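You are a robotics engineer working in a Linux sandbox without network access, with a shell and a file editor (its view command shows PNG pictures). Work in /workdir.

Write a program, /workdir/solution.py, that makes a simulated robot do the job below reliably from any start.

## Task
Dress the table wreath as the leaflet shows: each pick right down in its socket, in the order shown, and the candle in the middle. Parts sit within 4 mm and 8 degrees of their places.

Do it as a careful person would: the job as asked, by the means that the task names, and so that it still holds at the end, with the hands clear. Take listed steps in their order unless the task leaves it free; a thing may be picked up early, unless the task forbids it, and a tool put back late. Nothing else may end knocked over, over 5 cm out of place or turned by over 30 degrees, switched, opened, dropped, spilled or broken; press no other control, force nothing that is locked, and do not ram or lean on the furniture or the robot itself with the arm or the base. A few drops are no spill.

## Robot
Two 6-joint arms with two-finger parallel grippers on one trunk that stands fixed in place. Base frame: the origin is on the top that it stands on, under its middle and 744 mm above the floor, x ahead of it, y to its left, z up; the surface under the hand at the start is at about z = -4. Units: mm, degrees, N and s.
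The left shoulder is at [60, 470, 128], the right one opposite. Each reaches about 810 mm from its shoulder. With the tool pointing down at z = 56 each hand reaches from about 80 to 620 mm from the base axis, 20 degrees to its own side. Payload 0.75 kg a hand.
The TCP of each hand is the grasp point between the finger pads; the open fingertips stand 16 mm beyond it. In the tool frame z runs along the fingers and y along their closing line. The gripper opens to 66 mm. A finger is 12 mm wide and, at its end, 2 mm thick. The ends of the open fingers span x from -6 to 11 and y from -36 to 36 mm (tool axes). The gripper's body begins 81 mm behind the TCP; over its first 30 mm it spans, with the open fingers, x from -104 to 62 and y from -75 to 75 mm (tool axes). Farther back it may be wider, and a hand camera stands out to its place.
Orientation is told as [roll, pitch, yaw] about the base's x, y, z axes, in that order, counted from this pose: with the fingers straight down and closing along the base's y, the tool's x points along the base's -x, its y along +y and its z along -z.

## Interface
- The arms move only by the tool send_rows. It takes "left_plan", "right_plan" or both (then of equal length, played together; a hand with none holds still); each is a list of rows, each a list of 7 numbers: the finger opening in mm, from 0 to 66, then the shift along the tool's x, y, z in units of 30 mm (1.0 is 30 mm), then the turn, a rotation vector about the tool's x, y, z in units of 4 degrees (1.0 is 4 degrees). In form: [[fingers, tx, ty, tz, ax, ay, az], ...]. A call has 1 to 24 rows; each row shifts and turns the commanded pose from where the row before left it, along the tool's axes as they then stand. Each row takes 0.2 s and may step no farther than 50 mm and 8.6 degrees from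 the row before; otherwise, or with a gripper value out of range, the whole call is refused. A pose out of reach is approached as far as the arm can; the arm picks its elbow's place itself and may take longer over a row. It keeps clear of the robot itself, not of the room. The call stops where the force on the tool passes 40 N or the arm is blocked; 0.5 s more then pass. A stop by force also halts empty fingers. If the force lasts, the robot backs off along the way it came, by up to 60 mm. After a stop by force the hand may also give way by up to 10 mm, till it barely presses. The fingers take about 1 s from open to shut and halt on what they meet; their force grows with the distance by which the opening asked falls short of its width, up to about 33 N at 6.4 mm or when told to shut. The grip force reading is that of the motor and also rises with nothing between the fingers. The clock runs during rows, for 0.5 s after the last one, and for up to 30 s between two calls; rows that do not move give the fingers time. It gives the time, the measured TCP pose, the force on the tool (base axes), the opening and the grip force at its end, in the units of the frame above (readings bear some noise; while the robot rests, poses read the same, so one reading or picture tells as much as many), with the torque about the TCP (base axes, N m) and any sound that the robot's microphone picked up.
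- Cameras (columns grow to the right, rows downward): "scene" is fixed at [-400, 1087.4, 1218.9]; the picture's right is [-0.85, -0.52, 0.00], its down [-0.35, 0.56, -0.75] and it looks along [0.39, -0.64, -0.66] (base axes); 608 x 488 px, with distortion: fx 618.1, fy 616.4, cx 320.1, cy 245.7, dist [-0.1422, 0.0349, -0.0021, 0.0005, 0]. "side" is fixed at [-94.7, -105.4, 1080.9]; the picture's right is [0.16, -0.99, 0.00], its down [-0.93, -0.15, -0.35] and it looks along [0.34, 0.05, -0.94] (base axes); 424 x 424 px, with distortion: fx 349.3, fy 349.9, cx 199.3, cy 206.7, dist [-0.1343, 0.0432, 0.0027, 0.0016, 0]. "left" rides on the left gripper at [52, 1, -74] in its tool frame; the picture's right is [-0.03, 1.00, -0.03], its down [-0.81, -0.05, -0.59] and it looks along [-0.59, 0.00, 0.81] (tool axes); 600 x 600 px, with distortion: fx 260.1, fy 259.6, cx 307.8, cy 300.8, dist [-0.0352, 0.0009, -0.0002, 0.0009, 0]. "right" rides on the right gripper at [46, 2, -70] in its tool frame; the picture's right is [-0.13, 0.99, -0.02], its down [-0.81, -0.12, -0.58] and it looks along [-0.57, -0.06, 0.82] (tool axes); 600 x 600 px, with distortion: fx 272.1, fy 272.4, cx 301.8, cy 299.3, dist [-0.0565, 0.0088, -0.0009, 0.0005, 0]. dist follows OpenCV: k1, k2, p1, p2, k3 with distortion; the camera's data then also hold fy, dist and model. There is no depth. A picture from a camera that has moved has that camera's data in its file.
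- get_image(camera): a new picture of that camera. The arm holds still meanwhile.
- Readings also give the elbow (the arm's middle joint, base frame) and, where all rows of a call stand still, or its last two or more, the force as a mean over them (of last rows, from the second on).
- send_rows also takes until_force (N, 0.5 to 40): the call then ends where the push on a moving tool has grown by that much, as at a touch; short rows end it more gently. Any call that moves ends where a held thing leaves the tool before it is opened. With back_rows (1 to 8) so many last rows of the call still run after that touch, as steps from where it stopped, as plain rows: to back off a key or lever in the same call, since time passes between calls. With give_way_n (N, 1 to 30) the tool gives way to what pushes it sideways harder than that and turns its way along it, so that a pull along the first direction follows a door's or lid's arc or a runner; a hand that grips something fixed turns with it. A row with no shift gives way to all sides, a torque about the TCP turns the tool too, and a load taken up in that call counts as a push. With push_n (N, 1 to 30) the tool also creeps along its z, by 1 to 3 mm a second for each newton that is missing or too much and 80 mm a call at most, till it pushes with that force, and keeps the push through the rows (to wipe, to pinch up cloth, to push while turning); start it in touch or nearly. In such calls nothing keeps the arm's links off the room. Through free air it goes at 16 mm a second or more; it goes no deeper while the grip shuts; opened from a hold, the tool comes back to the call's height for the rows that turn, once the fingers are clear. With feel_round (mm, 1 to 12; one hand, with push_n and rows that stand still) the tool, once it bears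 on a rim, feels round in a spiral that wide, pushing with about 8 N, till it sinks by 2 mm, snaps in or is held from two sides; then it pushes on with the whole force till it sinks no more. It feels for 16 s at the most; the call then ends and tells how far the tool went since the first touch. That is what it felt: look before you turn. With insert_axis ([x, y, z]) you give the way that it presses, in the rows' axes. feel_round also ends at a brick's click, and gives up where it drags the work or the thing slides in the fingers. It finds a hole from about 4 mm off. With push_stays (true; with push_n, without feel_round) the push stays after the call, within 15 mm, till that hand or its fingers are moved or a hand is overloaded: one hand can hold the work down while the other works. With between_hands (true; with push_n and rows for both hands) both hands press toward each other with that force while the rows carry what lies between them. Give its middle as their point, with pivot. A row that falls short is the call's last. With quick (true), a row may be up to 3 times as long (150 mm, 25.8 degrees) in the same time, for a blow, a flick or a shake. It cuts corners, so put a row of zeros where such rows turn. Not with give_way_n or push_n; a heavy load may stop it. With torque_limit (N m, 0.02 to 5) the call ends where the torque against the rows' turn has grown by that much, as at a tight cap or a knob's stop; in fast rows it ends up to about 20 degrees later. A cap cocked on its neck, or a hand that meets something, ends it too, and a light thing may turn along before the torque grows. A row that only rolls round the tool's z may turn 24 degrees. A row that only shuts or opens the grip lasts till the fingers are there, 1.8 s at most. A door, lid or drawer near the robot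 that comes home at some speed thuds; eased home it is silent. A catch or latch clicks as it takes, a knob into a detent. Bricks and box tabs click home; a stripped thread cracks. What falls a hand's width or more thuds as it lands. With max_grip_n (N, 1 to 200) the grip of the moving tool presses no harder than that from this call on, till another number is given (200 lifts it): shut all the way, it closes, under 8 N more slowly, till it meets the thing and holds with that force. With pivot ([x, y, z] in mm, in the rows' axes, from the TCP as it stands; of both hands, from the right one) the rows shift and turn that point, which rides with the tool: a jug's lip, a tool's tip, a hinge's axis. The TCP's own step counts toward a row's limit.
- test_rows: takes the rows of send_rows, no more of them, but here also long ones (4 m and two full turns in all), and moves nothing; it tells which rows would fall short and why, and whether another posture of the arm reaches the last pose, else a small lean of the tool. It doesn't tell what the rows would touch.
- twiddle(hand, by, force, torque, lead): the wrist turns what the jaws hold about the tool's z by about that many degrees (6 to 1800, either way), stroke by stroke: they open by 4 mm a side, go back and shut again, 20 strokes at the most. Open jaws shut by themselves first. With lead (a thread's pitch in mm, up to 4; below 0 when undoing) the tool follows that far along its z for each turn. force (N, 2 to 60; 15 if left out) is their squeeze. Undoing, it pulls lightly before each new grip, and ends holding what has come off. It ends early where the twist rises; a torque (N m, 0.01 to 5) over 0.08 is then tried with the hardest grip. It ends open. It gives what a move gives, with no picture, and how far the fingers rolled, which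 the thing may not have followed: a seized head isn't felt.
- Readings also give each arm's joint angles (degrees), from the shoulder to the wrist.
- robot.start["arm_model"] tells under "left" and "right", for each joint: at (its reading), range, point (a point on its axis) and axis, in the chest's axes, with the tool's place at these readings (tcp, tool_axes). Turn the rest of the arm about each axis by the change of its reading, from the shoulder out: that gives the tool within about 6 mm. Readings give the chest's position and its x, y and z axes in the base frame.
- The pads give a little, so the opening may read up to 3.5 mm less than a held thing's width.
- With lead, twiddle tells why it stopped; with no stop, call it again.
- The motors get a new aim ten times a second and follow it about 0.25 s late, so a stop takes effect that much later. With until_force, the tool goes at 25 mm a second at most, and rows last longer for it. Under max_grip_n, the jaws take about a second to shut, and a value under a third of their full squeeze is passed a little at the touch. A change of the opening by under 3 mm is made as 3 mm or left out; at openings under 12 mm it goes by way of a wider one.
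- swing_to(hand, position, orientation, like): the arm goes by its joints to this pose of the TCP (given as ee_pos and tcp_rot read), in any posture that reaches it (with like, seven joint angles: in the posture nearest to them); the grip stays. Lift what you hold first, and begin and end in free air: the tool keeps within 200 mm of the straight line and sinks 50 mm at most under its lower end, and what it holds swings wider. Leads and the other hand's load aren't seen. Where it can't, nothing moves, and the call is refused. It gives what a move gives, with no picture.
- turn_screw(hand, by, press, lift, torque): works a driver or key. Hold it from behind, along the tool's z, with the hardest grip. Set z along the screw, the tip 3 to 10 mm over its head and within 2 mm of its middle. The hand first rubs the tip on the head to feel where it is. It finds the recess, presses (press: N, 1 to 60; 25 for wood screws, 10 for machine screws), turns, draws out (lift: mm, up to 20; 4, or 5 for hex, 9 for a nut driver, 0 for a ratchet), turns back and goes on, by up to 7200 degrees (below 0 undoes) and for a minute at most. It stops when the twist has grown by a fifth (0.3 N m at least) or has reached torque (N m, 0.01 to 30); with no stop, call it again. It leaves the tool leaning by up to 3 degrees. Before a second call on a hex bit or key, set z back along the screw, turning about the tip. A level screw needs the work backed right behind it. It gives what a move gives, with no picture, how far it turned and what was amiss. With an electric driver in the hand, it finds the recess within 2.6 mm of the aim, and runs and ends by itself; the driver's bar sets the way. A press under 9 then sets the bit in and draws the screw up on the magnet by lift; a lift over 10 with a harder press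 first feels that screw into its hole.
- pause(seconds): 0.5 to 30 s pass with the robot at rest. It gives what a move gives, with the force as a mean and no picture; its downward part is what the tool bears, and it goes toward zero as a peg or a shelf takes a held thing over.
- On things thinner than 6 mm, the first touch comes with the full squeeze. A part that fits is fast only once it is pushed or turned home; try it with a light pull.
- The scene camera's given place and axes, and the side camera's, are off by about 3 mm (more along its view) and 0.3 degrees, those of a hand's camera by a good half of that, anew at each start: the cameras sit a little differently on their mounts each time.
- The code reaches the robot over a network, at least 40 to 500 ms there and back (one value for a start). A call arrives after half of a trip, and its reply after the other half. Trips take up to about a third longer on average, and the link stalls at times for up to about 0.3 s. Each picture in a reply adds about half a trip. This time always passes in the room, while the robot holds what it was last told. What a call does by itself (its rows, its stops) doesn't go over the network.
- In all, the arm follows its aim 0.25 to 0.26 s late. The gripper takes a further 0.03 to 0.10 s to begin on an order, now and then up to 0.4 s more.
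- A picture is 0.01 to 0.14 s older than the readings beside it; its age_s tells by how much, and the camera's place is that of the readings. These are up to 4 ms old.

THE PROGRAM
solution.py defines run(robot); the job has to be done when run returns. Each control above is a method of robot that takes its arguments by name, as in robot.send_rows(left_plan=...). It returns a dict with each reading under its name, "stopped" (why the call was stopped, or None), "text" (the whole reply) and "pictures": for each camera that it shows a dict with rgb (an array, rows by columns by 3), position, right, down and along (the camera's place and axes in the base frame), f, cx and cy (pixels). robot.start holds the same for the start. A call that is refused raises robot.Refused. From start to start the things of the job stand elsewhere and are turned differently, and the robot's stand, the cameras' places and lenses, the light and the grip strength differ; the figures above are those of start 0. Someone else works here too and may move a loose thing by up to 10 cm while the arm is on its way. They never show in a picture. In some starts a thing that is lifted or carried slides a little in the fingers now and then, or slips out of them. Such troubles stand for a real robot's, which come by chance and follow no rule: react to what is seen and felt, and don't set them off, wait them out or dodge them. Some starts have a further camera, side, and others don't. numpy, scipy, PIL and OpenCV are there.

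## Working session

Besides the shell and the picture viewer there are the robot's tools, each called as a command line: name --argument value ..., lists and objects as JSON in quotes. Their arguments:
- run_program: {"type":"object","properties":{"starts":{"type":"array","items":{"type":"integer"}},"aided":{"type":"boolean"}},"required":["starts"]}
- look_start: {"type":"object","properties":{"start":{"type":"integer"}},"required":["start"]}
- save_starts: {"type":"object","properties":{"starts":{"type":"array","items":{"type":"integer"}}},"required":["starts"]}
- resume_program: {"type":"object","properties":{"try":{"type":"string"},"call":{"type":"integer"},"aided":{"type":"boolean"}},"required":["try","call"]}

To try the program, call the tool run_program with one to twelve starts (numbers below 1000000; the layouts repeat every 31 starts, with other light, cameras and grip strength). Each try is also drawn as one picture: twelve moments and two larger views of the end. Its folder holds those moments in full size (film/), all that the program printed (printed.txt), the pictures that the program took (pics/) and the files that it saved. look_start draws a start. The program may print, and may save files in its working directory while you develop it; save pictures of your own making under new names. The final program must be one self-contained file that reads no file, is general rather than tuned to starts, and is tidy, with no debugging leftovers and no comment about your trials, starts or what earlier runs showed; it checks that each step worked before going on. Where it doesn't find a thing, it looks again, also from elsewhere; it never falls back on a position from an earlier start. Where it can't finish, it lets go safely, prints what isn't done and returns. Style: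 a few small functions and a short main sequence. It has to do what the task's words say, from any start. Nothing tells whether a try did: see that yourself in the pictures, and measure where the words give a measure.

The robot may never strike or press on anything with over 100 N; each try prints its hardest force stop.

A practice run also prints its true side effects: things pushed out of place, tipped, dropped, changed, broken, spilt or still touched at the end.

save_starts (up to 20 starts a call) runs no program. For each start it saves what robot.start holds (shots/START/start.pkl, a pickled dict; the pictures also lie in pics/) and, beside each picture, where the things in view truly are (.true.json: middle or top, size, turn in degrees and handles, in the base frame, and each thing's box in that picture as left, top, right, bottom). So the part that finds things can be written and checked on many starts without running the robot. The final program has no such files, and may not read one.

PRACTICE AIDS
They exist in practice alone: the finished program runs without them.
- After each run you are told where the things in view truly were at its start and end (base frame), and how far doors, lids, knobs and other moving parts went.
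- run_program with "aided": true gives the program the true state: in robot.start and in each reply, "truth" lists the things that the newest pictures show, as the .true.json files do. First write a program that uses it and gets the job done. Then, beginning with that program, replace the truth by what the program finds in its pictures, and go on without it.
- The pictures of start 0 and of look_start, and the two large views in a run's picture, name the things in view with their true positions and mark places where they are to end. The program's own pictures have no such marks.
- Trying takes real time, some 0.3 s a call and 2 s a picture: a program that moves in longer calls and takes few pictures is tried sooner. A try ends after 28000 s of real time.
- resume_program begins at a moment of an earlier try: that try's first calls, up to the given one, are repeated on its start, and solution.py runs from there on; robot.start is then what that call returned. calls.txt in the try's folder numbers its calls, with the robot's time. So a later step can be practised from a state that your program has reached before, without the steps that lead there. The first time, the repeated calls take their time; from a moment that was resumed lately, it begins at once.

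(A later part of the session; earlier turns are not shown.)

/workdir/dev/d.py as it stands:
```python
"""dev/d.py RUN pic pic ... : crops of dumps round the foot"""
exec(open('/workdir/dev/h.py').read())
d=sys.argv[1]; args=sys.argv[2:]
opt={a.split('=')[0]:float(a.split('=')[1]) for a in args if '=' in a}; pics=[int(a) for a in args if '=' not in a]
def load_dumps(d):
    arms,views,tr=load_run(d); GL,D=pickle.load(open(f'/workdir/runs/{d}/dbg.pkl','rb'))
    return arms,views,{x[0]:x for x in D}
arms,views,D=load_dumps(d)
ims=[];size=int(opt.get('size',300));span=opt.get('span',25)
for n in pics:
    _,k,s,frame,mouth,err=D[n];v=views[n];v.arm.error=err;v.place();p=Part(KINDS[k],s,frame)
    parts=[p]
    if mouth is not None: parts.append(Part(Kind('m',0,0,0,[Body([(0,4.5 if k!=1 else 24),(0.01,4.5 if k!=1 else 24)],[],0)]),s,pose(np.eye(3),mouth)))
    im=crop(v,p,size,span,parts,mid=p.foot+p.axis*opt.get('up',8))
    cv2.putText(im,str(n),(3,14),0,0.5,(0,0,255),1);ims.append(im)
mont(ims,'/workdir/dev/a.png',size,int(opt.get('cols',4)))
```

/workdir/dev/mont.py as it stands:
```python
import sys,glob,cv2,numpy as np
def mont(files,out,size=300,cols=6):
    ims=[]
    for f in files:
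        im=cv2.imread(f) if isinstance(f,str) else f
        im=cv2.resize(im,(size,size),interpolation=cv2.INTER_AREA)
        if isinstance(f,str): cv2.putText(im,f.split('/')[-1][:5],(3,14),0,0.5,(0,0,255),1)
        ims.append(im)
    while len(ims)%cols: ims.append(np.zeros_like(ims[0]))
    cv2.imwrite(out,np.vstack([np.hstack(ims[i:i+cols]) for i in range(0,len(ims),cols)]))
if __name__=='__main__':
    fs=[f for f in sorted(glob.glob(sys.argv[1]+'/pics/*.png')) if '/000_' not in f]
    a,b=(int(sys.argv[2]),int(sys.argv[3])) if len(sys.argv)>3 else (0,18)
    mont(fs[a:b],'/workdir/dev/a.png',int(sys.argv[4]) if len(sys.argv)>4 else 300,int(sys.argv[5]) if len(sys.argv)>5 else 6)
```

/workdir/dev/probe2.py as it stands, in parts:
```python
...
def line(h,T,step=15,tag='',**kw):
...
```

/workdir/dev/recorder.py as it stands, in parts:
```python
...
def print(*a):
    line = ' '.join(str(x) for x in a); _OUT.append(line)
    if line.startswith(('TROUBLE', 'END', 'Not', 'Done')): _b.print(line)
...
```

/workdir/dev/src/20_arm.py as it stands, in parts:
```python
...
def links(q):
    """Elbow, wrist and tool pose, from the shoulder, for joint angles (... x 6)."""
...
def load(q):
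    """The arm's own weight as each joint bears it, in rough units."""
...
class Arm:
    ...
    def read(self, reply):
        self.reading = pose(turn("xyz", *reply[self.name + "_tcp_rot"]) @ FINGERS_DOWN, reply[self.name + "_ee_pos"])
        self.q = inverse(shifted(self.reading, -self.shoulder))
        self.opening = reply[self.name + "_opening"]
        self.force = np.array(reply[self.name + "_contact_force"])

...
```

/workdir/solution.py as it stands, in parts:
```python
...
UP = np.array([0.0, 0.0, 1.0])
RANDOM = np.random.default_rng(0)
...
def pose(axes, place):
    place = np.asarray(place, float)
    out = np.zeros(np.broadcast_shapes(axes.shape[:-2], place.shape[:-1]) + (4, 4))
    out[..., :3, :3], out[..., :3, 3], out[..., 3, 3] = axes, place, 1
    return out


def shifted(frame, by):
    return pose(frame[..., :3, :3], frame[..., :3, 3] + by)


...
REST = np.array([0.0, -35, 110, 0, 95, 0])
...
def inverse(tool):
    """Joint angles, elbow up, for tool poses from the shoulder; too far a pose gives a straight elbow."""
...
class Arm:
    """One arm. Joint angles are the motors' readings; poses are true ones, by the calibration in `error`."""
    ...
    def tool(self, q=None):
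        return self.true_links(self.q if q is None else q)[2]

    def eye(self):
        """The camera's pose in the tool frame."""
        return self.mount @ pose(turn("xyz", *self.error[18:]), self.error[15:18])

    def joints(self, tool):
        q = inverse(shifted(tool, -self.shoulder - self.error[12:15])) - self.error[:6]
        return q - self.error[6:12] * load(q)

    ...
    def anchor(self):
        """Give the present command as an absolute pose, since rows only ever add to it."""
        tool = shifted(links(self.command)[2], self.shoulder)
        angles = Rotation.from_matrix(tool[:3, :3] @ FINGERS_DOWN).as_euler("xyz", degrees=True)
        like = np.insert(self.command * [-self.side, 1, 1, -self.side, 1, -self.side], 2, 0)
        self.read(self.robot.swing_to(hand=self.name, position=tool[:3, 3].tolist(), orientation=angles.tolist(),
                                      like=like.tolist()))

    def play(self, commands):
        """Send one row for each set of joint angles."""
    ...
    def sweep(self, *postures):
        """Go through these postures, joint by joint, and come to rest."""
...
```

```bash
cd /workdir; cat > dev/e1.py <<'EOF'
exec(open('/workdir/dev/h.py').read())
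GL,D=pickle.load(open(f'/workdir/runs/{sys.argv[1]}/dbg.pkl','rb'))
P=np.r_[21,0,44,1]
tip=lambda q:(links(q)[2]@P)[:3]
c0=GL[0][1]
for i,(tag,c,q,F) in enumerate(GL):
    if int(sys.argv[2])<=i<int(sys.argv[3]): print(i,tag,'c',(c-c0)[1:5],'q',(q-c0),'tip',(tip(q)-tip(c0)).round(1),F)
EOF
python3 dev/e1.py 011_start5 0 60
```

```text
0 still c [0. 0. 0. 0.] q [ 0.23 -0.18  2.18  0.19 -0.34 -0.09] tip [ -1.6   6.1 -12.1] [-9.1 10.1 -3.5]
1 still c [0. 0. 0. 0.] q [ 0.23 -0.18  2.18  0.19 -0.34 -0.09] tip [ -1.6   6.1 -12.1] [-10.5  10.2  -3.7]
2 still c [0. 0. 0. 0.] q [ 0.23 -0.18  2.18  0.19 -0.34 -0.09] tip [ -1.6   6.1 -12.1] [-9.5  9.3 -3.5]
3 still c [0. 0. 0. 0.] q [ 0.23 -0.18  2.18  0.19 -0.34 -0.09] tip [ -1.6   6.1 -12.1] [-10.7  10.7  -3.9]
4 still c [0. 0. 0. 0.] q [ 0.23 -0.18  2.18  0.19 -0.34 -0.09] tip [ -1.6   6.1 -12.1] [-9.5  9.5 -3. ]
5 still c [0. 0. 0. 0.] q [ 0.22 -0.15  2.14  0.2  -0.33 -0.1 ] tip [ -1.6   6.  -12.1] [-8.9  9.  -3.2]
6 slow c [0. 0. 0. 0.] q [ 0.22 -0.15  2.11  0.2  -0.31 -0.11] tip [ -1.6   6.  -12. ] [-9.7  8.7 -4.2]
7 slow c [-0.04  0.26 -0.02 -0.21] q [ 0.22 -0.08  2.05  0.17 -0.28 -0.01] tip [ -1.7   5.8 -12.3] [-9.3  9.  -3.3]
8 slow c [-0.08  0.52 -0.03 -0.42] q [ 0.18  0.36  1.41  0.21 -0.29 -0.04] tip [ -0.2   4.1 -12.8] [-9.8 10.3 -3.5]
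9 slow c [-0.12  0.79 -0.05 -0.63] q [ 0.19  0.38  1.37  0.21 -0.27 -0.04] tip [ -0.1   4.1 -12.8] [-9.7 10.4 -3.1]
10 slow c [-0.16  1.05 -0.07 -0.84] q [ 0.18  0.33  1.49  0.19 -0.62 -0.04] tip [  0.5   3.3 -12.6] [-0.9  2.   1.5]
11 slow c [-0.2   1.31 -0.09 -1.06] q [ 0.14  0.41  1.32  0.19 -0.69 -0.1 ] tip [  0.9   2.5 -12.3] [ 2.3 -1.4  3.5]
12 slow c [-0.24  1.57 -0.1  -1.27] q [ 0.15  0.42  1.62  0.17 -0.98  0.  ] tip [  1.1   2.4 -13.9] [ 4.1 -2.8  3.8]
13 slow c [-0.28  1.84 -0.12 -1.48] q [ 0.14  0.42  1.86  0.15 -1.2   0.07] tip [  1.1   2.2 -15.1] [ 3.6 -3.3  3.5]
14 slow c [-0.32  2.1  -0.14 -1.69] q [ 0.13  0.33  2.31  0.13 -1.56  0.18] tip [  1.    2.2 -16.7] [ 4.4 -3.5  4.5]
15 slow c [-0.36  2.36 -0.16 -1.9 ] q [ 0.16  0.47  2.38  0.11 -1.6   0.28] tip [  1.2   2.4 -18.5] [ 4.2 -3.1  5.2]
16 slow c [-0.4   2.62 -0.17 -2.11] q [ 0.13  0.37  2.82  0.09 -1.94  0.36] tip [  0.9   2.3 -19.9] [ 4.1 -3.6  3.3]
17 slow c [-0.44  2.88 -0.19 -2.32] q [ 0.12  0.48  2.73  0.11 -1.81  0.36] tip [  0.8   2.4 -20.6] [ 3.9 -3.9  3.9]
18 slow c [-0.47  3.15 -0.21 -2.53] q [ 0.12  0.46  3.19  0.07 -2.23  0.51] tip [  0.9   2.3 -22.8] [ 5.  -4.5  3.2]
19 slow c [-0.51  3.41 -0.23 -2.75] q [ 0.12  0.46  3.5  -0.03 -2.45  0.63] tip [  0.6   2.2 -24.5] [ 4.7 -4.5  3.6]
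20 slow c [-0.55  3.67 -0.24 -2.96] q [ 0.11  0.4   3.63  0.04 -2.6   0.62] tip [  0.8   2.2 -24.6] [ 4.4 -4.2  4. ]
21 slow c [-0.59  3.93 -0.26 -3.17] q [ 0.11  0.43  4.09 -0.07 -2.99  0.8 ] tip [  0.6   2.  -27.3] [ 4.2 -4.7  3.6]
22 slow c [-0.63  4.19 -0.28 -3.38] q [ 0.12  0.45  4.12 -0.08 -3.03  0.83] tip [  0.7   2.  -27.6] [ 4.3 -4.9  3.6]
23 slow c [-0.67  4.46 -0.3  -3.59] q [ 0.13  0.51  4.27 -0.1  -3.22  0.91] tip [  1.    1.9 -28.9] [ 4.8 -3.9  3.3]
24 slow c [-0.71  4.72 -0.31 -3.8 ] q [ 0.12  0.55  4.35 -0.03 -3.28  0.92] tip [  1.1   2.1 -29.9] [ 4.5 -4.4  3.6]
25 slow c [-0.75  4.98 -0.33 -4.01] q [ 0.12  0.55  5.28 -0.15 -3.78  1.08] tip [  0.    2.8 -35.1] [ 6.1 -5.6  4.6]
26 slow c [-0.79  5.24 -0.35 -4.22] q [ 0.12  0.54  5.39 -0.16 -3.88  1.12] tip [  0.    2.8 -35.6] [-0.7  0.   0.1]
27 slow c [-0.75  4.98 -0.33 -4.01] q [ 0.12  0.54  5.39 -0.16 -3.88  1.12] tip [  0.    2.8 -35.6] [-5.   3.9 -2.5]
28 slow c [-0.71  4.72 -0.31 -3.8 ] q [ 0.12  0.5   5.44 -0.17 -3.89  1.12] tip [ -0.1   2.9 -35.5] [-7.7  7.4 -3.8]
29 slow c [-0.67  4.46 -0.3  -3.59] q [ 0.14  0.5   5.28 -0.19 -3.71  1.18] tip [ -0.2   3.  -34.7] [-7.5  6.9 -4.4]
30 slow c [-0.63  4.19 -0.28 -3.38] q [ 0.11  0.42  5.27 -0.09 -3.57  1.1 ] tip [ -0.6   3.3 -34.1] [-7.4  6.1 -4. ]
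31 slow c [-0.59  3.93 -0.26 -3.17] q [ 0.1   0.52  4.85 -0.09 -3.23  1.09] tip [ -0.6   3.1 -32.8] [-7.2  6.9 -3.8]
32 slow c [-0.55  3.67 -0.24 -2.96] q [ 0.11  0.46  4.16 -0.1  -2.91  0.94] tip [  0.1   2.3 -28.1] [-8.8  8.1 -3.8]
33 slow c [-0.51  3.41 -0.23 -2.75] q [ 0.14  0.44  3.96 -0.21 -2.72  1.01] tip [  0.    2.2 -26.7] [-8.8  8.1 -4.4]
34 slow c [-0.47  3.15 -0.21 -2.53] q [ 0.12  0.41  4.02 -0.17 -2.78  0.9 ] tip [  0.    2.2 -26.7] [-3.7  4.4 -1.4]
35 slow c [-0.44  2.88 -0.19 -2.32] q [ 0.1   0.35  4.08 -0.1  -2.55  0.79] tip [ -0.9   3.  -26.9] [-8.   8.4 -4.1]
36 slow c [-0.4   2.62 -0.17 -2.11] q [ 0.11  0.38  3.41 -0.17 -2.11  0.7 ] tip [ -0.8   2.4 -23.3] [-8.2  7.9 -4.3]
37 slow c [-0.36  2.36 -0.16 -1.9 ] q [ 0.09  0.4   3.32 -0.08 -1.99  0.64] tip [ -0.9   2.6 -23.2] [-9.5  7.9 -5.3]
38 slow c [-0.32  2.1  -0.14 -1.69] q [ 0.1   0.38  3.22 -0.08 -1.87  0.61] tip [ -0.9   2.8 -22.5] [-8.8  8.2 -5.4]
39 slow c [-0.28  1.84 -0.12 -1.48] q [ 0.12  0.39  2.81 -0.16 -1.52  0.61] tip [ -1.1   2.6 -20.3] [-9.8  9.  -4.7]
40 slow c [-0.24  1.57 -0.1  -1.27] q [ 0.14  0.38  1.87 -0.02 -1.03  0.55] tip [  0.2   2.2 -14.9] [-9.7 10.6 -5.3]
41 slow c [-0.2   1.31 -0.09 -1.06] q [ 0.13  0.38  1.78 -0.01 -0.95  0.51] tip [  0.1   2.2 -14.4] [-10.7  10.1  -5.4]
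42 slow c [-0.16  1.05 -0.07 -0.84] q [ 0.09  0.3   1.7   0.05 -0.83  0.31] tip [ -0.3   2.2 -13.2] [-10.6  10.   -5. ]
43 slow c [-0.12  0.79 -0.05 -0.63] q [ 0.09  0.26  1.73  0.05 -0.82  0.31] tip [ -0.4   2.3 -13. ] [-10.4  10.5  -4.6]
44 slow c [-0.08  0.52 -0.03 -0.42] q [ 0.16  0.43  1.27 -0.02 -0.45  0.3 ] tip [ -0.1   2.5 -12.2] [-10.3   9.6  -5.2]
45 slow c [-0.04  0.26 -0.02 -0.21] q [ 0.14  0.27  1.41 -0.01 -0.44  0.28] tip [ -0.6   2.8 -11.5] [-9.9  9.1 -5. ]
46 slow c [0. 0. 0. 0.] q [0.08 0.59 0.53 0.12 0.   0.03] tip [-0.   1.9 -9.8] [-9.6  9.  -4.2]
47 slow c [-0.04  0.26 -0.02 -0.21] q [0.08 0.59 0.53 0.12 0.   0.03] tip [-0.   1.9 -9.8] [-8.3  6.3 -2.7]
48 slow c [-0.08  0.52 -0.03 -0.42] q [ 0.09  0.55  0.61  0.1  -0.18  0.04] tip [ 0.4  1.6 -9.6] [ 2.1 -1.7  2.8]
49 slow c [-0.12  0.79 -0.05 -0.63] q [ 0.13  0.65  0.9   0.04 -0.35  0.13] tip [  0.4   1.9 -12.3] [ 3.8 -3.3  4.2]
50 slow c [-0.16  1.05 -0.07 -0.84] q [ 0.1   0.65  1.16  0.08 -0.5   0.1 ] tip [  0.2   2.  -13.9] [ 4.2 -4.4  4.2]
51 slow c [-0.2   1.31 -0.09 -1.06] q [ 0.12  0.69  1.37  0.05 -0.73  0.19] tip [  0.5   1.9 -15.3] [ 3.7 -4.6  3.8]
52 slow c [-0.24  1.57 -0.1  -1.27] q [ 0.12  0.65  1.68  0.06 -1.02  0.19] tip [  0.7   1.9 -16.6] [ 4.9 -4.1  4.1]
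53 slow c [-0.28  1.84 -0.12 -1.48] q [ 0.12  0.7   1.81  0.05 -1.19  0.25] tip [  0.9   1.7 -17.7] [ 5.  -4.4  2.5]
54 slow c [-0.32  2.1  -0.14 -1.69] q [ 0.09  0.59  2.17  0.11 -1.5   0.28] tip [  0.9   1.7 -18.5] [ 4.9 -3.2  4.5]
55 slow c [-0.36  2.36 -0.16 -1.9 ] q [ 0.12  0.64  2.22  0.09 -1.59  0.34] tip [  1.2   1.7 -19.2] [ 4.4 -2.9  4.5]
56 slow c [-0.4   2.62 -0.17 -2.11] q [ 0.11  0.69  3.    0.1  -1.99  0.52] tip [  0.6   2.5 -24.3] [ 5.7 -5.1  3.4]
57 slow c [-0.44  2.88 -0.19 -2.32] q [ 0.11  0.73  2.99  0.09 -2.02  0.53] tip [  0.7   2.4 -24.6] [ 6.4 -5.1  3.6]
58 slow c [-0.47  3.15 -0.21 -2.53] q [ 0.07  0.78  3.13  0.09 -2.21  0.55] tip [  0.6   1.9 -25.8] [ 5.6 -4.6  3.3]
59 slow c [-0.51  3.41 -0.23 -2.75] q [ 0.04  0.63  3.92  0.09 -2.73  0.64] tip [  0.1   2.3 -28.8] [ 6.8 -5.5  3.1]
```

```bash
cd /workdir; cat > dev/exp1.py <<'EOF'

def run(robot):
    arms = [Arm(robot, name) for name in ("left", "right")]
    for arm in arms:
        arm.anchor(); arm.sweep(REST)
    arm = arms[0]
    T = shifted(arm.tool(np.array([-43.37, 37.19, 61.83, -20.51, 60.97, 55.6])), 80 * UP)
    q0 = arm.joints(T); down = (arm.joints(shifted(T, -10 * UP)) - q0) / 10
    arm.sweep(q0); c0 = arm.command
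    def go(tag, cs):
        arm.play(list(cs)); GL.append((tag, arm.command, arm.q, arm.force))
    go('start', [c0])
    arm.anchor(); GL.append(('anchor', arm.command, arm.q, arm.force))
    for i in range(30): go('elbow', [arm.command + [0, 0, 0.12, 0, 0, 0]])
    for i in range(10): go('spin', [arm.command + [0, 0, 0, 0, 0, 2]])
    for i in range(16): go('pitch', [arm.command + [0, 0, 0, 0, 0.15, 0]])
    for i in range(30): go('shoul', [arm.command + [0, -0.2, 0, 0, 0, 0]])
    for i in range(30): go('radial', [arm.command + [0, -0.1, 0.2, 0, -0.1, 0]])
    for i in range(24):
        arm.command = arm.command + down; arm.anchor(); GL.append(('swing', arm.command, arm.q, arm.force))
    for n in (1, 2, 4, 8, 16):
        for rep in range(5):
            arm.play(np.linspace(arm.command, c0 - 5 * down - [0, 3, 0, 0, 0, 0], 4)[1:])
            go(f'ramp{n}', [c0, *np.linspace(c0 + 3 * down + [0, 1, 0, 0, 0, 0], c0 + 13 * down + [0, 1, 0, 0, 0, 0], n + 1)])
    band = np.array([0.17, 1.25, 0.55, 0.25, 0.3, 0.3]) * [1, 1, -1, 1, -1, 1]
    for n in (8, 16):
        for rep in range(8):
            arm.play([c0, c0 + RANDOM.normal(size=6)*0.7, c0])
            go(f'dither{n}', [c0 + (-1) ** k * band * a for k, a in enumerate(np.linspace(2.2, 0.5, n))] + [c0])
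EOF
cat dev/src/[12345]*.py dev/exp1.py dev/recorder.py > solution.py
cat > dev/e1.py <<'EOF'
exec(open('/workdir/dev/h.py').read())
GL,D=pickle.load(open(f'/workdir/runs/{sys.argv[1]}/dbg.pkl','rb'))
P=np.r_[21,0,44,1]
tip=lambda q:(links(q)[2]@P)[:3]
im=np.full((900,1250,3),255,np.uint8);n=len(GL);sx=1240/n
E=np.array([np.r_[q-c,tip(q)-tip(c)] for _,c,q,_ in GL])
for j in range(9):
    sc=40 if j<6 else 10;y0=50+100*j;m=np.median(E[:,j]);cv2.line(im,(0,y0),(1250,y0),(200,200,200))
    cv2.polylines(im,[np.int32(np.c_[np.arange(n)*sx,y0-(E[:,j]-m)*sc*(0.5 if j in(1,8) else 1)])],False,[(200,0,0),(0,0,200),(0,130,0)][j%3]);cv2.putText(im,'q%d %.1f'%(j,m),(2,y0-20),0,0.4,(0,0,0))
for i in range(n):
    if i==0 or GL[i][0]!=GL[i-1][0]: cv2.line(im,(int(i*sx),0),(int(i*sx),900),(150,150,150));cv2.putText(im,GL[i][0],(int(i*sx),12+12*(i%2)),0,0.4,(0,0,0))
cv2.imwrite('/workdir/dev/a.png',im);print(GL[0][2])
EOF
```

```text
(no output)
```

run_program --starts '[5]' --aided true

```text
start 5: the program ran to its end; ended at 291 s after 229 calls; force stops 0; side effects: none; picture: runs/012_start5/film.png
truly, at the start (base frame, mm): straw wreath middle [342.0, 2.0, 16.0], turned -111.0 degrees; pumpkin pick middle [162.0, 316.0, 24.0], turned -165.0 degrees; pine cone pick middle [226.0, -439.0, 6.0], turned -171.0 degrees; gourd pick middle [453.0, 249.0, 30.0], turned 155.0 degrees; heather pick middle [437.0, -235.0, 44.0], turned 26.0 degrees; pumpkin pick middle [354.0, -315.0, 29.0], turned 115.0 degrees; pine cone pick middle [376.0, 257.0, 37.0], turned 25.0 degrees; gourd pick middle [122.0, -83.0, 26.0], turned -100.0 degrees; heather pick middle [529.0, 238.0, 44.0], turned -176.0 degrees; pumpkin pick middle [540.0, 323.0, 29.0], turned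 -152.0 degrees; pine cone pick middle [431.0, -320.0, 37.0], turned 171.0 degrees; gourd pick middle [462.0, 331.0, 30.0], turned 174.0 degrees; heather pick middle [360.0, -229.0, 44.0], turned -2.0 degrees; pillar candle middle [139.0, -320.0, 32.0], turned 120.0 degrees; pick holder middle [356.0, -273.0, 4.0], turned -94.0 degrees; leaflet middle [655.0, -33.0, 132.0], turned -99.0 degrees
truly, at the end (base frame, mm): straw wreath middle [342.0, 2.0, 16.0], turned -111.0 degrees; pumpkin pick middle [162.0, 316.0, 24.0], turned -165.0 degrees; pine cone pick middle [226.0, -439.0, 6.0], turned -171.0 degrees; gourd pick middle [453.0, 249.0, 30.0], turned 155.0 degrees; heather pick middle [437.0, -235.0, 44.0], turned 26.0 degrees; pumpkin pick middle [354.0, -315.0, 29.0], turned 115.0 degrees; pine cone pick middle [376.0, 257.0, 37.0], turned 25.0 degrees; gourd pick middle [122.0, -83.0, 26.0], turned -100.0 degrees; heather pick middle [529.0, 238.0, 44.0], turned -176.0 degrees; pumpkin pick middle [540.0, 323.0, 29.0], turned -152.0 degrees; pine cone pick middle [431.0, -320.0, 37.0], turned 171.0 degrees; gourd pick middle [462.0, 331.0, 30.0], turned 174.0 degrees; heather pick middle [360.0, -229.0, 44.0], turned -2.0 degrees; pillar candle middle [139.0, -320.0, 32.0], turned 120.0 degrees; leaflet middle [655.0, -33.0, 132.0], turned -99.0 degrees; pick holder middle [457.0, 290.0, 4.0], turned -96.0 degrees
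```

```bash
cd /workdir; python3 dev/e1.py 012_start5
```

```text
[-43.49  36.19  48.89 -18.44  73.82  50.33]
```

View /workdir/dev/a.png

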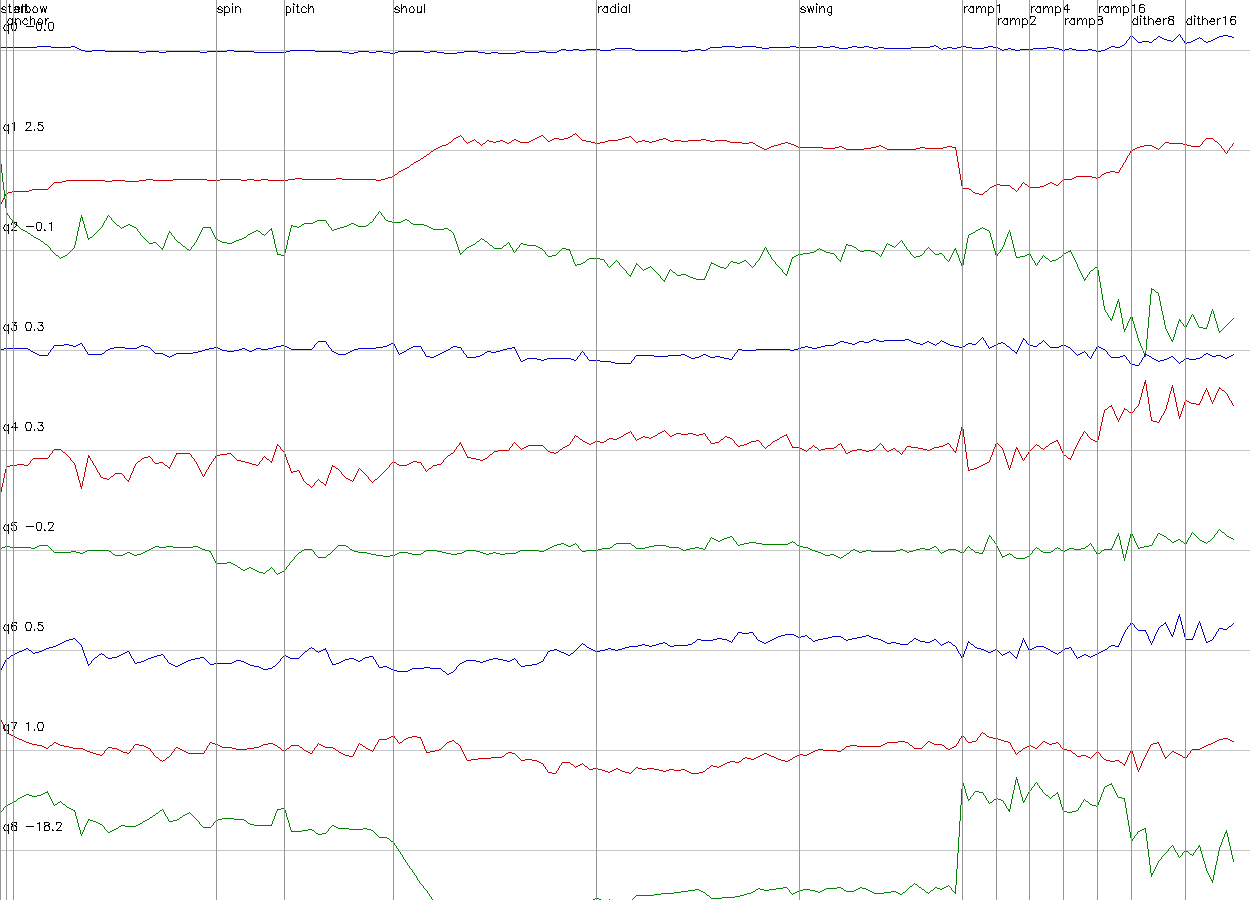

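```bash
cd /workdir; cat > dev/exp1.py <<'EOF'

def run(robot):
    arms = [Arm(robot, name) for name in ("left", "right")]
    for arm in arms:
        arm.anchor(); arm.sweep(REST)
    arm = arms[0]
    T = shifted(arm.tool(np.array([-43.37, 37.19, 61.83, -20.51, 60.97, 55.6])), 80 * UP)
    q0 = arm.joints(T)
    arm.sweep(q0); c0 = arm.command; arm.anchor()
    c1 = inverse(links(c0)[2] @ pose(np.eye(3), [9, 0, 9]))
    def rows(tag, rs, c=None, **kw):
        r = robot.send_rows(left_plan=[[62, *x, 0, 0, 0] for x in rs], **kw); arm.read(r)
        if c is not None: GL.append((tag, c, arm.q, np.array(r['left_joint angles'])))
    for tag, tail, kw in (('plain', [], {}), ('tail', [[0, 0, 0]] * 2, {}), ('until', [], dict(until_force=40)), ('quick', [], dict(quick=True))):
        for i in range(12):
            rows(tag, [[0.3, 0, 0.3]] + tail, c1, **kw); rows(tag, [[-0.3, 0, -0.3]], **kw)
    for i in range(12):
        arm.command = c0; arm.anchor(); arm.command = c1; arm.anchor(); GL.append(('swing', c1, arm.q, np.array(REC.log[-1][2]['left_joint angles'])))
    for i in range(12):
        rows('odd', [[-0.3, 0, -0.3]] + [[0.0334, 0, 0.0334]] * 8 + [[0.0328, 0, 0.0328]], c1)
EOF
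cat dev/src/[12345]*.py dev/exp1.py dev/recorder.py > solution.py
cat > dev/e2.py <<'EOF'
exec(open('/workdir/dev/h.py').read())
GL,D=pickle.load(open(f'/workdir/runs/{sys.argv[1]}/dbg.pkl','rb'))
P=np.r_[21,0,44,1]
tip=lambda q:(links(q)[2]@P)[:3]
for tag in dict.fromkeys(g[0] for g in GL):
    E=np.array([np.r_[q-c,tip(q)-tip(c)] for t,c,q,_ in GL if t==tag])
    print(tag,'mean',E.mean(0),'std',E.std(0));print('   elbow',E[:,2])
EOF
```

```text
(no output)
```

run_program --starts '[5]' --aided true

```text
start 5: the program ran to its end; ended at 160 s after 138 calls; force stops 0; side effects: none; picture: runs/013_start5/film.png
truly, at the start (base frame, mm): straw wreath middle [342.0, 2.0, 16.0], turned -111.0 degrees; pumpkin pick middle [162.0, 316.0, 24.0], turned -165.0 degrees; pine cone pick middle [226.0, -439.0, 6.0], turned -171.0 degrees; gourd pick middle [453.0, 249.0, 30.0], turned 155.0 degrees; heather pick middle [437.0, -235.0, 44.0], turned 26.0 degrees; pumpkin pick middle [354.0, -315.0, 29.0], turned 115.0 degrees; pine cone pick middle [376.0, 257.0, 37.0], turned 25.0 degrees; gourd pick middle [122.0, -83.0, 26.0], turned -100.0 degrees; heather pick middle [529.0, 238.0, 44.0], turned -176.0 degrees; pumpkin pick middle [540.0, 323.0, 29.0], turned -152.0 degrees; pine cone pick middle [431.0, -320.0, 37.0], turned 171.0 degrees; gourd pick middle [462.0, 331.0, 30.0], turned 174.0 degrees; heather pick middle [360.0, -229.0, 44.0], turned -2.0 degrees; pillar candle middle [139.0, -320.0, 32.0], turned 120.0 degrees; pick holder middle [356.0, -273.0, 4.0], turned -94.0 degrees; leaflet middle [655.0, -33.0, 132.0], turned -99.0 degrees
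truly, at the end (base frame, mm): straw wreath middle [342.0, 2.0, 16.0], turned -111.0 degrees; pumpkin pick middle [162.0, 316.0, 24.0], turned -165.0 degrees; pine cone pick middle [226.0, -439.0, 6.0], turned -171.0 degrees; gourd pick middle [453.0, 249.0, 30.0], turned 155.0 degrees; heather pick middle [437.0, -235.0, 44.0], turned 26.0 degrees; pumpkin pick middle [354.0, -315.0, 29.0], turned 115.0 degrees; pine cone pick middle [376.0, 257.0, 37.0], turned 25.0 degrees; gourd pick middle [122.0, -83.0, 26.0], turned -100.0 degrees; heather pick middle [529.0, 238.0, 44.0], turned -176.0 degrees; pumpkin pick middle [540.0, 323.0, 29.0], turned -152.0 degrees; pine cone pick middle [431.0, -320.0, 37.0], turned 171.0 degrees; gourd pick middle [462.0, 331.0, 30.0], turned 174.0 degrees; heather pick middle [360.0, -229.0, 44.0], turned -2.0 degrees; pillar candle middle [139.0, -320.0, 32.0], turned 120.0 degrees; leaflet middle [655.0, -33.0, 132.0], turned -99.0 degrees; pick holder middle [457.0, 290.0, 4.0], turned -96.0 degrees
```

```bash
cd /workdir; python3 dev/e2.py 013_start5
```

```text
plain mean [ -0.29   1.81  -0.43   0.62   0.42  -0.56  -1.05  -0.15 -17.34] std [0.06 0.26 0.44 0.04 0.23 0.1  0.68 0.56 3.77]
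   elbow [-0.07 -0.11 -0.52 -0.95 -1.15 -0.88 -0.19  0.21 -0.1   0.04 -0.93 -0.56]
tail mean [ -0.22   2.02  -0.18   0.58   0.36  -0.45  -1.08   0.73 -21.1 ] std [0.05 0.03 0.31 0.06 0.15 0.12 0.46 0.57 1.8 ]
   elbow [-0.32 -0.36 -0.19 -0.46 -0.41 -0.24  0.18  0.16 -0.78  0.38  0.05 -0.17]
until mean [ -0.26   2.04  -0.06   0.59   0.26  -0.45  -1.39   0.53 -21.94] std [0.05 0.06 0.3  0.05 0.18 0.11 0.4  0.49 1.57]
   elbow [-0.33 -0.02 -0.33  0.02  0.47  0.28 -0.04  0.39 -0.09 -0.21 -0.38 -0.51]
quick mean [ -0.26   2.02  -0.23   0.59   0.44  -0.49  -1.52   0.57 -20.89] std [0.07 0.03 0.38 0.04 0.22 0.09 0.66 0.61 2.12]
   elbow [-0.14 -0.49 -0.04  0.16 -0.7  -0.35 -0.76  0.2   0.35  0.19 -0.49 -0.71]
swing mean [ -0.17   2.01  -0.19   0.22   0.32  -0.23  -1.41  -0.08 -20.48] std [0.01 0.04 0.11 0.03 0.08 0.03 0.15 0.12 0.26]
   elbow [-0.01 -0.21 -0.12 -0.13 -0.33 -0.07 -0.15 -0.19 -0.25 -0.29 -0.41 -0.16]
odd mean [ -0.16   2.02  -0.05   0.25   0.27  -0.23  -1.55   0.26 -21.41] std [0.04 0.03 0.25 0.05 0.14 0.1  0.33 0.42 1.36]
   elbow [ 0.21 -0.3  -0.1  -0.27 -0.42  0.28  0.22 -0.42 -0.08  0.26 -0.11  0.11]
```

```bash
cd /workdir; python3 - <<'EOF'
import pickle,numpy as np
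L=pickle.load(open('runs/013_start5/log.pkl','rb'))
S=[l for l in L if l[0]=='swing_to'][3:]
for n,kw,o in S[1::2]: print(o['t'],o['left_ee_pos'],o['left_tcp_rot'],o['left_joint angles'],o['left_elbow'],o['left_contact_force'],o['chest position'])
print(S[1][2]['text'][:300])
EOF
```

```text
108.4 [451.9, 15.3, 161.9] [3.3, -27.0, -93.1] [43.4, 37.6, 0.0, 50.3, 18.9, 72.3, -51.7] [226.9, 312.0, 328.9] [7.8, -8.1, 2.8] [0.0, 0.0, 128.0]
110.2 [452.0, 15.2, 162.5] [3.3, -27.0, -93.1] [43.3, 37.6, 0.0, 50.3, 18.9, 72.3, -51.6] [227.1, 311.9, 328.9] [8.3, -7.9, 3.3] [0.0, 0.0, 128.0]
112.0 [451.8, 15.4, 162.1] [3.2, -27.0, -93.1] [43.3, 37.6, 0.0, 50.4, 18.9, 72.3, -51.6] [226.9, 312.0, 328.9] [8.2, -7.5, 3.0] [0.0, 0.0, 128.0]
113.8 [452.1, 15.3, 162.1] [3.3, -27.0, -93.1] [43.3, 37.6, 0.0, 50.4, 18.9, 72.3, -51.6] [227.1, 312.1, 329.0] [8.2, -8.2, 2.3] [0.0, 0.0, 128.0]
115.6 [451.9, 15.3, 162.1] [3.2, -26.9, -93.1] [43.4, 37.6, 0.0, 50.4, 18.9, 72.3, -51.6] [226.9, 311.9, 329.0] [8.1, -8.1, 3.9] [0.0, 0.0, 128.0]
117.4 [451.8, 15.2, 162.2] [3.3, -27.0, -93.1] [43.4, 37.6, 0.0, 50.3, 18.9, 72.3, -51.6] [226.9, 311.9, 329.1] [8.0, -8.6, 2.5] [0.0, 0.0, 128.0]
119.2 [452.0, 15.2, 162.2] [3.3, -27.0, -93.1] [43.4, 37.6, 0.0, 50.3, 18.9, 72.3, -51.6] [227.1, 312.0, 329.1] [7.4, -8.3, 3.3] [0.0, 0.0, 128.0]
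121.0 [452.0, 15.1, 162.2] [3.3, -27.0, -93.1] [43.4, 37.6, 0.0, 50.3, 18.9, 72.3, -51.6] [226.9, 311.9, 328.9] [8.1, -7.8, 4.3] [0.0, 0.0, 128.0]
122.8 [452.0, 15.1, 162.5] [3.3, -27.0, -93.1] [43.4, 37.6, 0.0, 50.3, 18.9, 72.3, -51.6] [227.0, 312.1, 329.0] [8.3, -7.7, 2.9] [0.0, 0.0, 128.0]
124.6 [452.1, 15.1, 162.5] [3.3, -27.0, -93.1] [43.4, 37.6, 0.0, 50.3, 18.9, 72.3, -51.6] [227.0, 312.0, 329.0] [8.3, -7.6, 3.1] [0.0, 0.0, 128.0]
126.4 [452.2, 15.1, 162.9] [3.3, -27.0, -93.1] [43.4, 37.6, 0.0, 50.3, 18.9, 72.4, -51.6] [227.2, 311.9, 329.1] [8.4, -7.9, 3.5] [0.0, 0.0, 128.0]
128.2 [451.8, 15.4, 162.3] [3.2, -27.0, -93.1] [43.4, 37.6, 0.0, 50.4, 18.9, 72.3, -51.6] [227.0, 311.9, 329.1] [8.0, -7.4, 3.9] [0.0, 0.0, 128.0]
t: 108.4
left_ee_pos: [451.9, 15.3, 161.9]
left_tcp_rot: [3.3, -27.0, -93.1]
left_contact_force: [7.8, -8.1, 2.8]
left_torque: [0.2, 0.11, -0.05]
left_opening: 61.9
left_finger_force: 0.1
left_joint angles: [43.4, 37.6, 0.0, 50.3, 18.9, 72.3, -51.7]
left_elbow: [226.9, 312.0, 328.9]
right_ee_pos: [2
```

```bash
cd /workdir; python3 dev/d.py 010_start2 36 37 44 45 95 96 114 115 122 123 size=250 cols=5 span=20; grep -v -e settle -e follow -e lower runs/010_start2/out.txt | cut -c1-170 | tail -38
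```

```text
      held [-1.   0.6  1.3] [26.6  1.8 50.2] moved [-1.1  1.7  0.5] 0.79 truth [-0.9  1.3  1.7] tilt 26 mine 24 pic130
      held [-0.7  0.6  1.3] [29.5  0.9 48.6] moved [ 3.  -0.9 -1.6] 0.65 truth [-0.2  1.  -1.2] tilt 2 mine 3 pic131
      held [-0.4  0.8  1. ] [30.1  1.1 48.1] moved [ 0.5  0.2 -0.5] 0.65 truth [ 0.1  1.2 -1.1] tilt 2 mine 0 pic133
    left [ 0.2 -0.6  0.3] [0. 0. 1.] 0.65 truth [-1.2  0.7 -1.3] tilt 0 mine 1
  costs [[1.5, 1.6, 1.7], [1.5, 1.5, 1.7], [1.5, 1.6, 1.7]]
MOVE heather right -> 3 lean 31 call 462
    close [-1.3 -0.3 -0.8] [0.1 0.  1. ] 0.69 truth [0.2 1.2 1.6] tilt 3 mine 4
    at [ 0.1 -0.4 -0.4] 0.61
    gripped 33.827081424692
      held [-0.7  0.5 -2.6] [39.7  0.6 63.1] moved [-0.5 -1.6 -0.1] 0.68 truth [-0.4  1.7  1.2] tilt 24 mine 25 pic138
      held [-0.6  0.6 -3. ] [40.7  0.6 62.2] moved [ 1. -0. -1.] 0.52 truth [-0.9  2.7  0.2] tilt 1 mine 1 pic139
      held [-0.5  0.6 -3.1] [43.6  0.8 60.2] moved [ 2.8  0.2 -1.9] 0.49 truth [-0.5  2.5  0.3] tilt 1 mine 2 pic141
    left [ 0.9 -0.5 -0.6] [0. 0. 1.] 0.59 truth [ 0.2  0.4 -0.5] tilt 3 mine 1
  costs [[1.5, 1.7], [1.6, 1.7]]
MOVE heather right -> 7 lean 31 call 491
    close [0.1 0.2 0.2] [ 0.1 -0.   1. ] 0.72 truth [-0.2  0.9  1.2] tilt 4 mine 7
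    at [-0.3  0.2 -0.9] 0.65
    gripped 34.126436127565384
      held [ 2.   0.5 -1.7] [39.5 -1.6 65.7] moved [-0.9 -1.9  0.7] 0.76 truth [-0.2  1.9  2.3] tilt 20 mine 19 pic146
      held [ 2.5  0.6 -1.8] [39.5 -0.4 65.9] moved [0.  1.2 0.1] 0.55 truth [-0.4  1.2 -0.3] tilt 3 mine 1 pic147
      held [ 2.3  0.4 -1.8] [39.4 -0.5 65.8] moved [-0.1 -0.1 -0. ] 0.48 truth [-0.3  1.4 -0.6] tilt 3 mine 0 pic149
    left [ 0.3 -0.3 -0.3] [ 0. -0.  1.] 0.67 truth [ 0.3  1.4 -0.8] tilt 3 mine 1
  costs [[1.7]]
MOVE heather left -> 11 lean 31 call 520
    close [-0.9  1.6  0.7] [-0.   0.1  1. ] 0.68 truth [ 0.4 -0.2  0.7] tilt 3 mine 5
    at [0.5 0.9 0.2] 0.6
    gripped 33.827081424692
      held [ 0.7  0.7 -1.1] [38.1  1.8 66.4] moved [-1.6  2.3  1.7] 0.73 truth [ 0.2 -1.7  1.4] tilt 32 mine 32 pic154
      held [ 1.1  0.7 -1. ] [38.3  1.4 66.6] moved [ 0.1 -0.4  0.2] 0.56 truth [-0.1 -0.8  1.2] tilt 4 mine 0 pic155
      held [ 0.8  0.6 -1.3] [37.2  1.3 66.7] moved [-1.1 -0.1  0.1] 0.6 truth [ 1.  -1.   0.5] tilt 2 mine 1 pic157
    left [-0.4  0.2  0.1] [0. 0. 1.] 0.64 truth [ 0.5 -0.9 -1.2] tilt 2 mine 1
  found pumpkin [([251.0, -142.0, 62.0], 4, 0.81), ([350.0, 23.0, 62.0], 1, 0.8), ([158.0, 27.0, 62.0], 1, 0.79)]
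  found candle [([253.0, -30.0, 56.0], 1, 0.64)]
  found gourd [([346.0, -88.0, 62.0], 1, 0.81), ([255.0, 80.0, 63.0], 0, 0.81), ([156.0, -83.0, 63.0], 0, 0.78)]
  found pine cone [([305.0, -130.0, 73.0], 4, 0.67), ([142.0, -28.0, 73.0], 3, 0.65), ([310.0, 63.0, 73.0], 0, 0.61)]
  found heather [([364.0, -34.0, 93.0], 0, 0.71), ([195.0, -125.0, 94.0], 0, 0.66), ([200.0, 67.0, 95.0], 0, 0.65)]
END [[], [], [], [], []]
wall 899 cpu 107
```

View /workdir/dev/a.png

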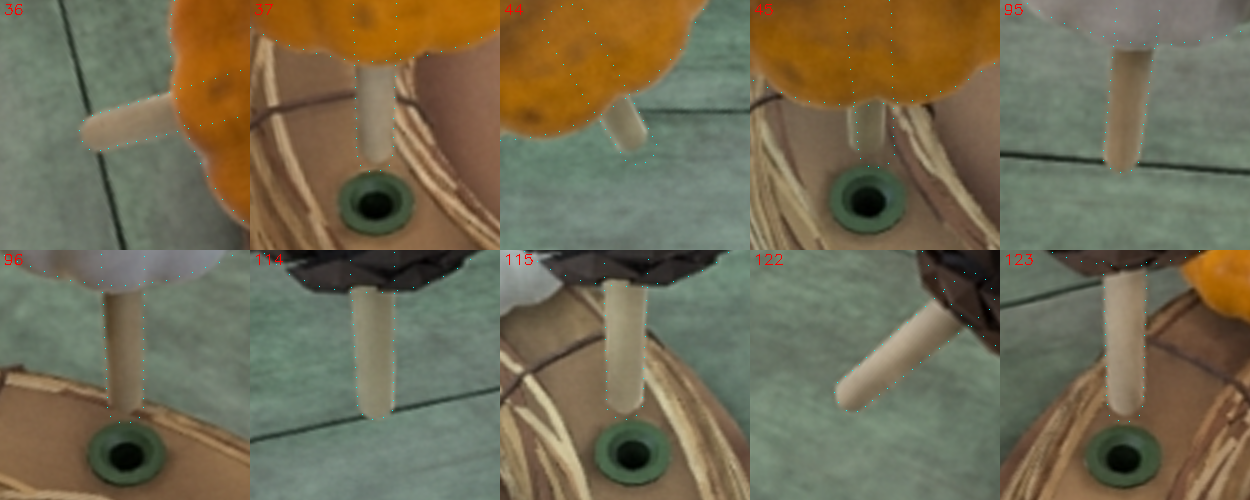

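```bash
cd /workdir; cat > dev/t11.py <<'EOF'
exec(open('/workdir/dev/h.py').read())
d='010_start2'
L=pickle.load(open(f'/workdir/runs/{d}/log.pkl','rb'));last=None
for k,(n,kw,o) in enumerate(L):
    for t in o.get('truth') or []:
        if 'candle' in t['name'] and n in('get_image','start') and k<170: print(k,o['t'],t['centre'],end=' | ')
print();print([t for t in L[0][2]['truth'] if 'candle' in t['name']])
EOF
python3 dev/t11.py; grep follow runs/010_start2/out.txt | cut -c1-120; python3 dev/d.py 010_start2 76 77 size=400 cols=3 span=60 up=45; cp dev/a.png dev/b.png; python3 dev/d.py 010_start2 122 size=400 cols=1 span=6 up=2; python3 -c "
import cv2;a=cv2.imread('dev/a.png');b=cv2.imread('dev/b.png');b[:,800:]=a;cv2.imwrite('dev/a.png',b)"
```

```text
0 0.0 [-6.0, 225.0, 38.0] |       follow [0 4] [0.1 0.1 0. ] 0.19 [0.  1.7]
      follow [0 4] [ 0.4 -0.5  0. ] 0.08 [0.  1.8]
      follow [ 4  5  9 10] [0.9 0.4 0. ] -0.52 [0.1 0.1 2.6 2.3]
      follow [1 5 8 9] [ 0.6 -1.   0. ] 0.09 [1.3 0.8 0.6 0.4]
      follow [1 2 9] [-0.9  0.3  0. ] 0.19 [0.2 0.4 0.8]
      follow [1 2 3 9] [ 0.2 -1.   0. ] -0.18 [0.1 0.2 0.3 2. ]
      follow [1 2 3] [ 0.1 -0.2  0. ] 0.04 [0.  0.1 0.2]
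      follow [ 9 10 11] [0.2 1.4 0. ] -0.11 [0.1 0.2 0.3]
      follow [6] [-1.2  0.8  0. ] 0.0 [0.]
      follow [6] [0.5 0.2 0. ] 0.0 [0.]
      follow [1 3] [-0.  -0.9  0. ] -0.02 [0.1 0.6]
      follow [3 5] [-0.2  0.4  0. ] 0.01 [0. 0.]
      follow [7 9] [ 0.6 -0.4  0. ] -0.06 [1.1 0.1]
      follow [3 7] [-0.  -0.6  0. ] 0.05 [0.  1.4]
      follow [7] [0.2 0.5 0. ] 0.0 [0.]
      follow [11] [-0.2  0.2  0. ] 0.0 [0.]Traceback (most recent call last):
  File "/workdir/dev/t11.py", line 6, in <module>
    if 'candle' in t['name'] and n in('get_image','start') and k<170: print(k,o['t'],t['centre'],end=' | ')
                                                                              ~^^^^^
KeyError: 't'
```

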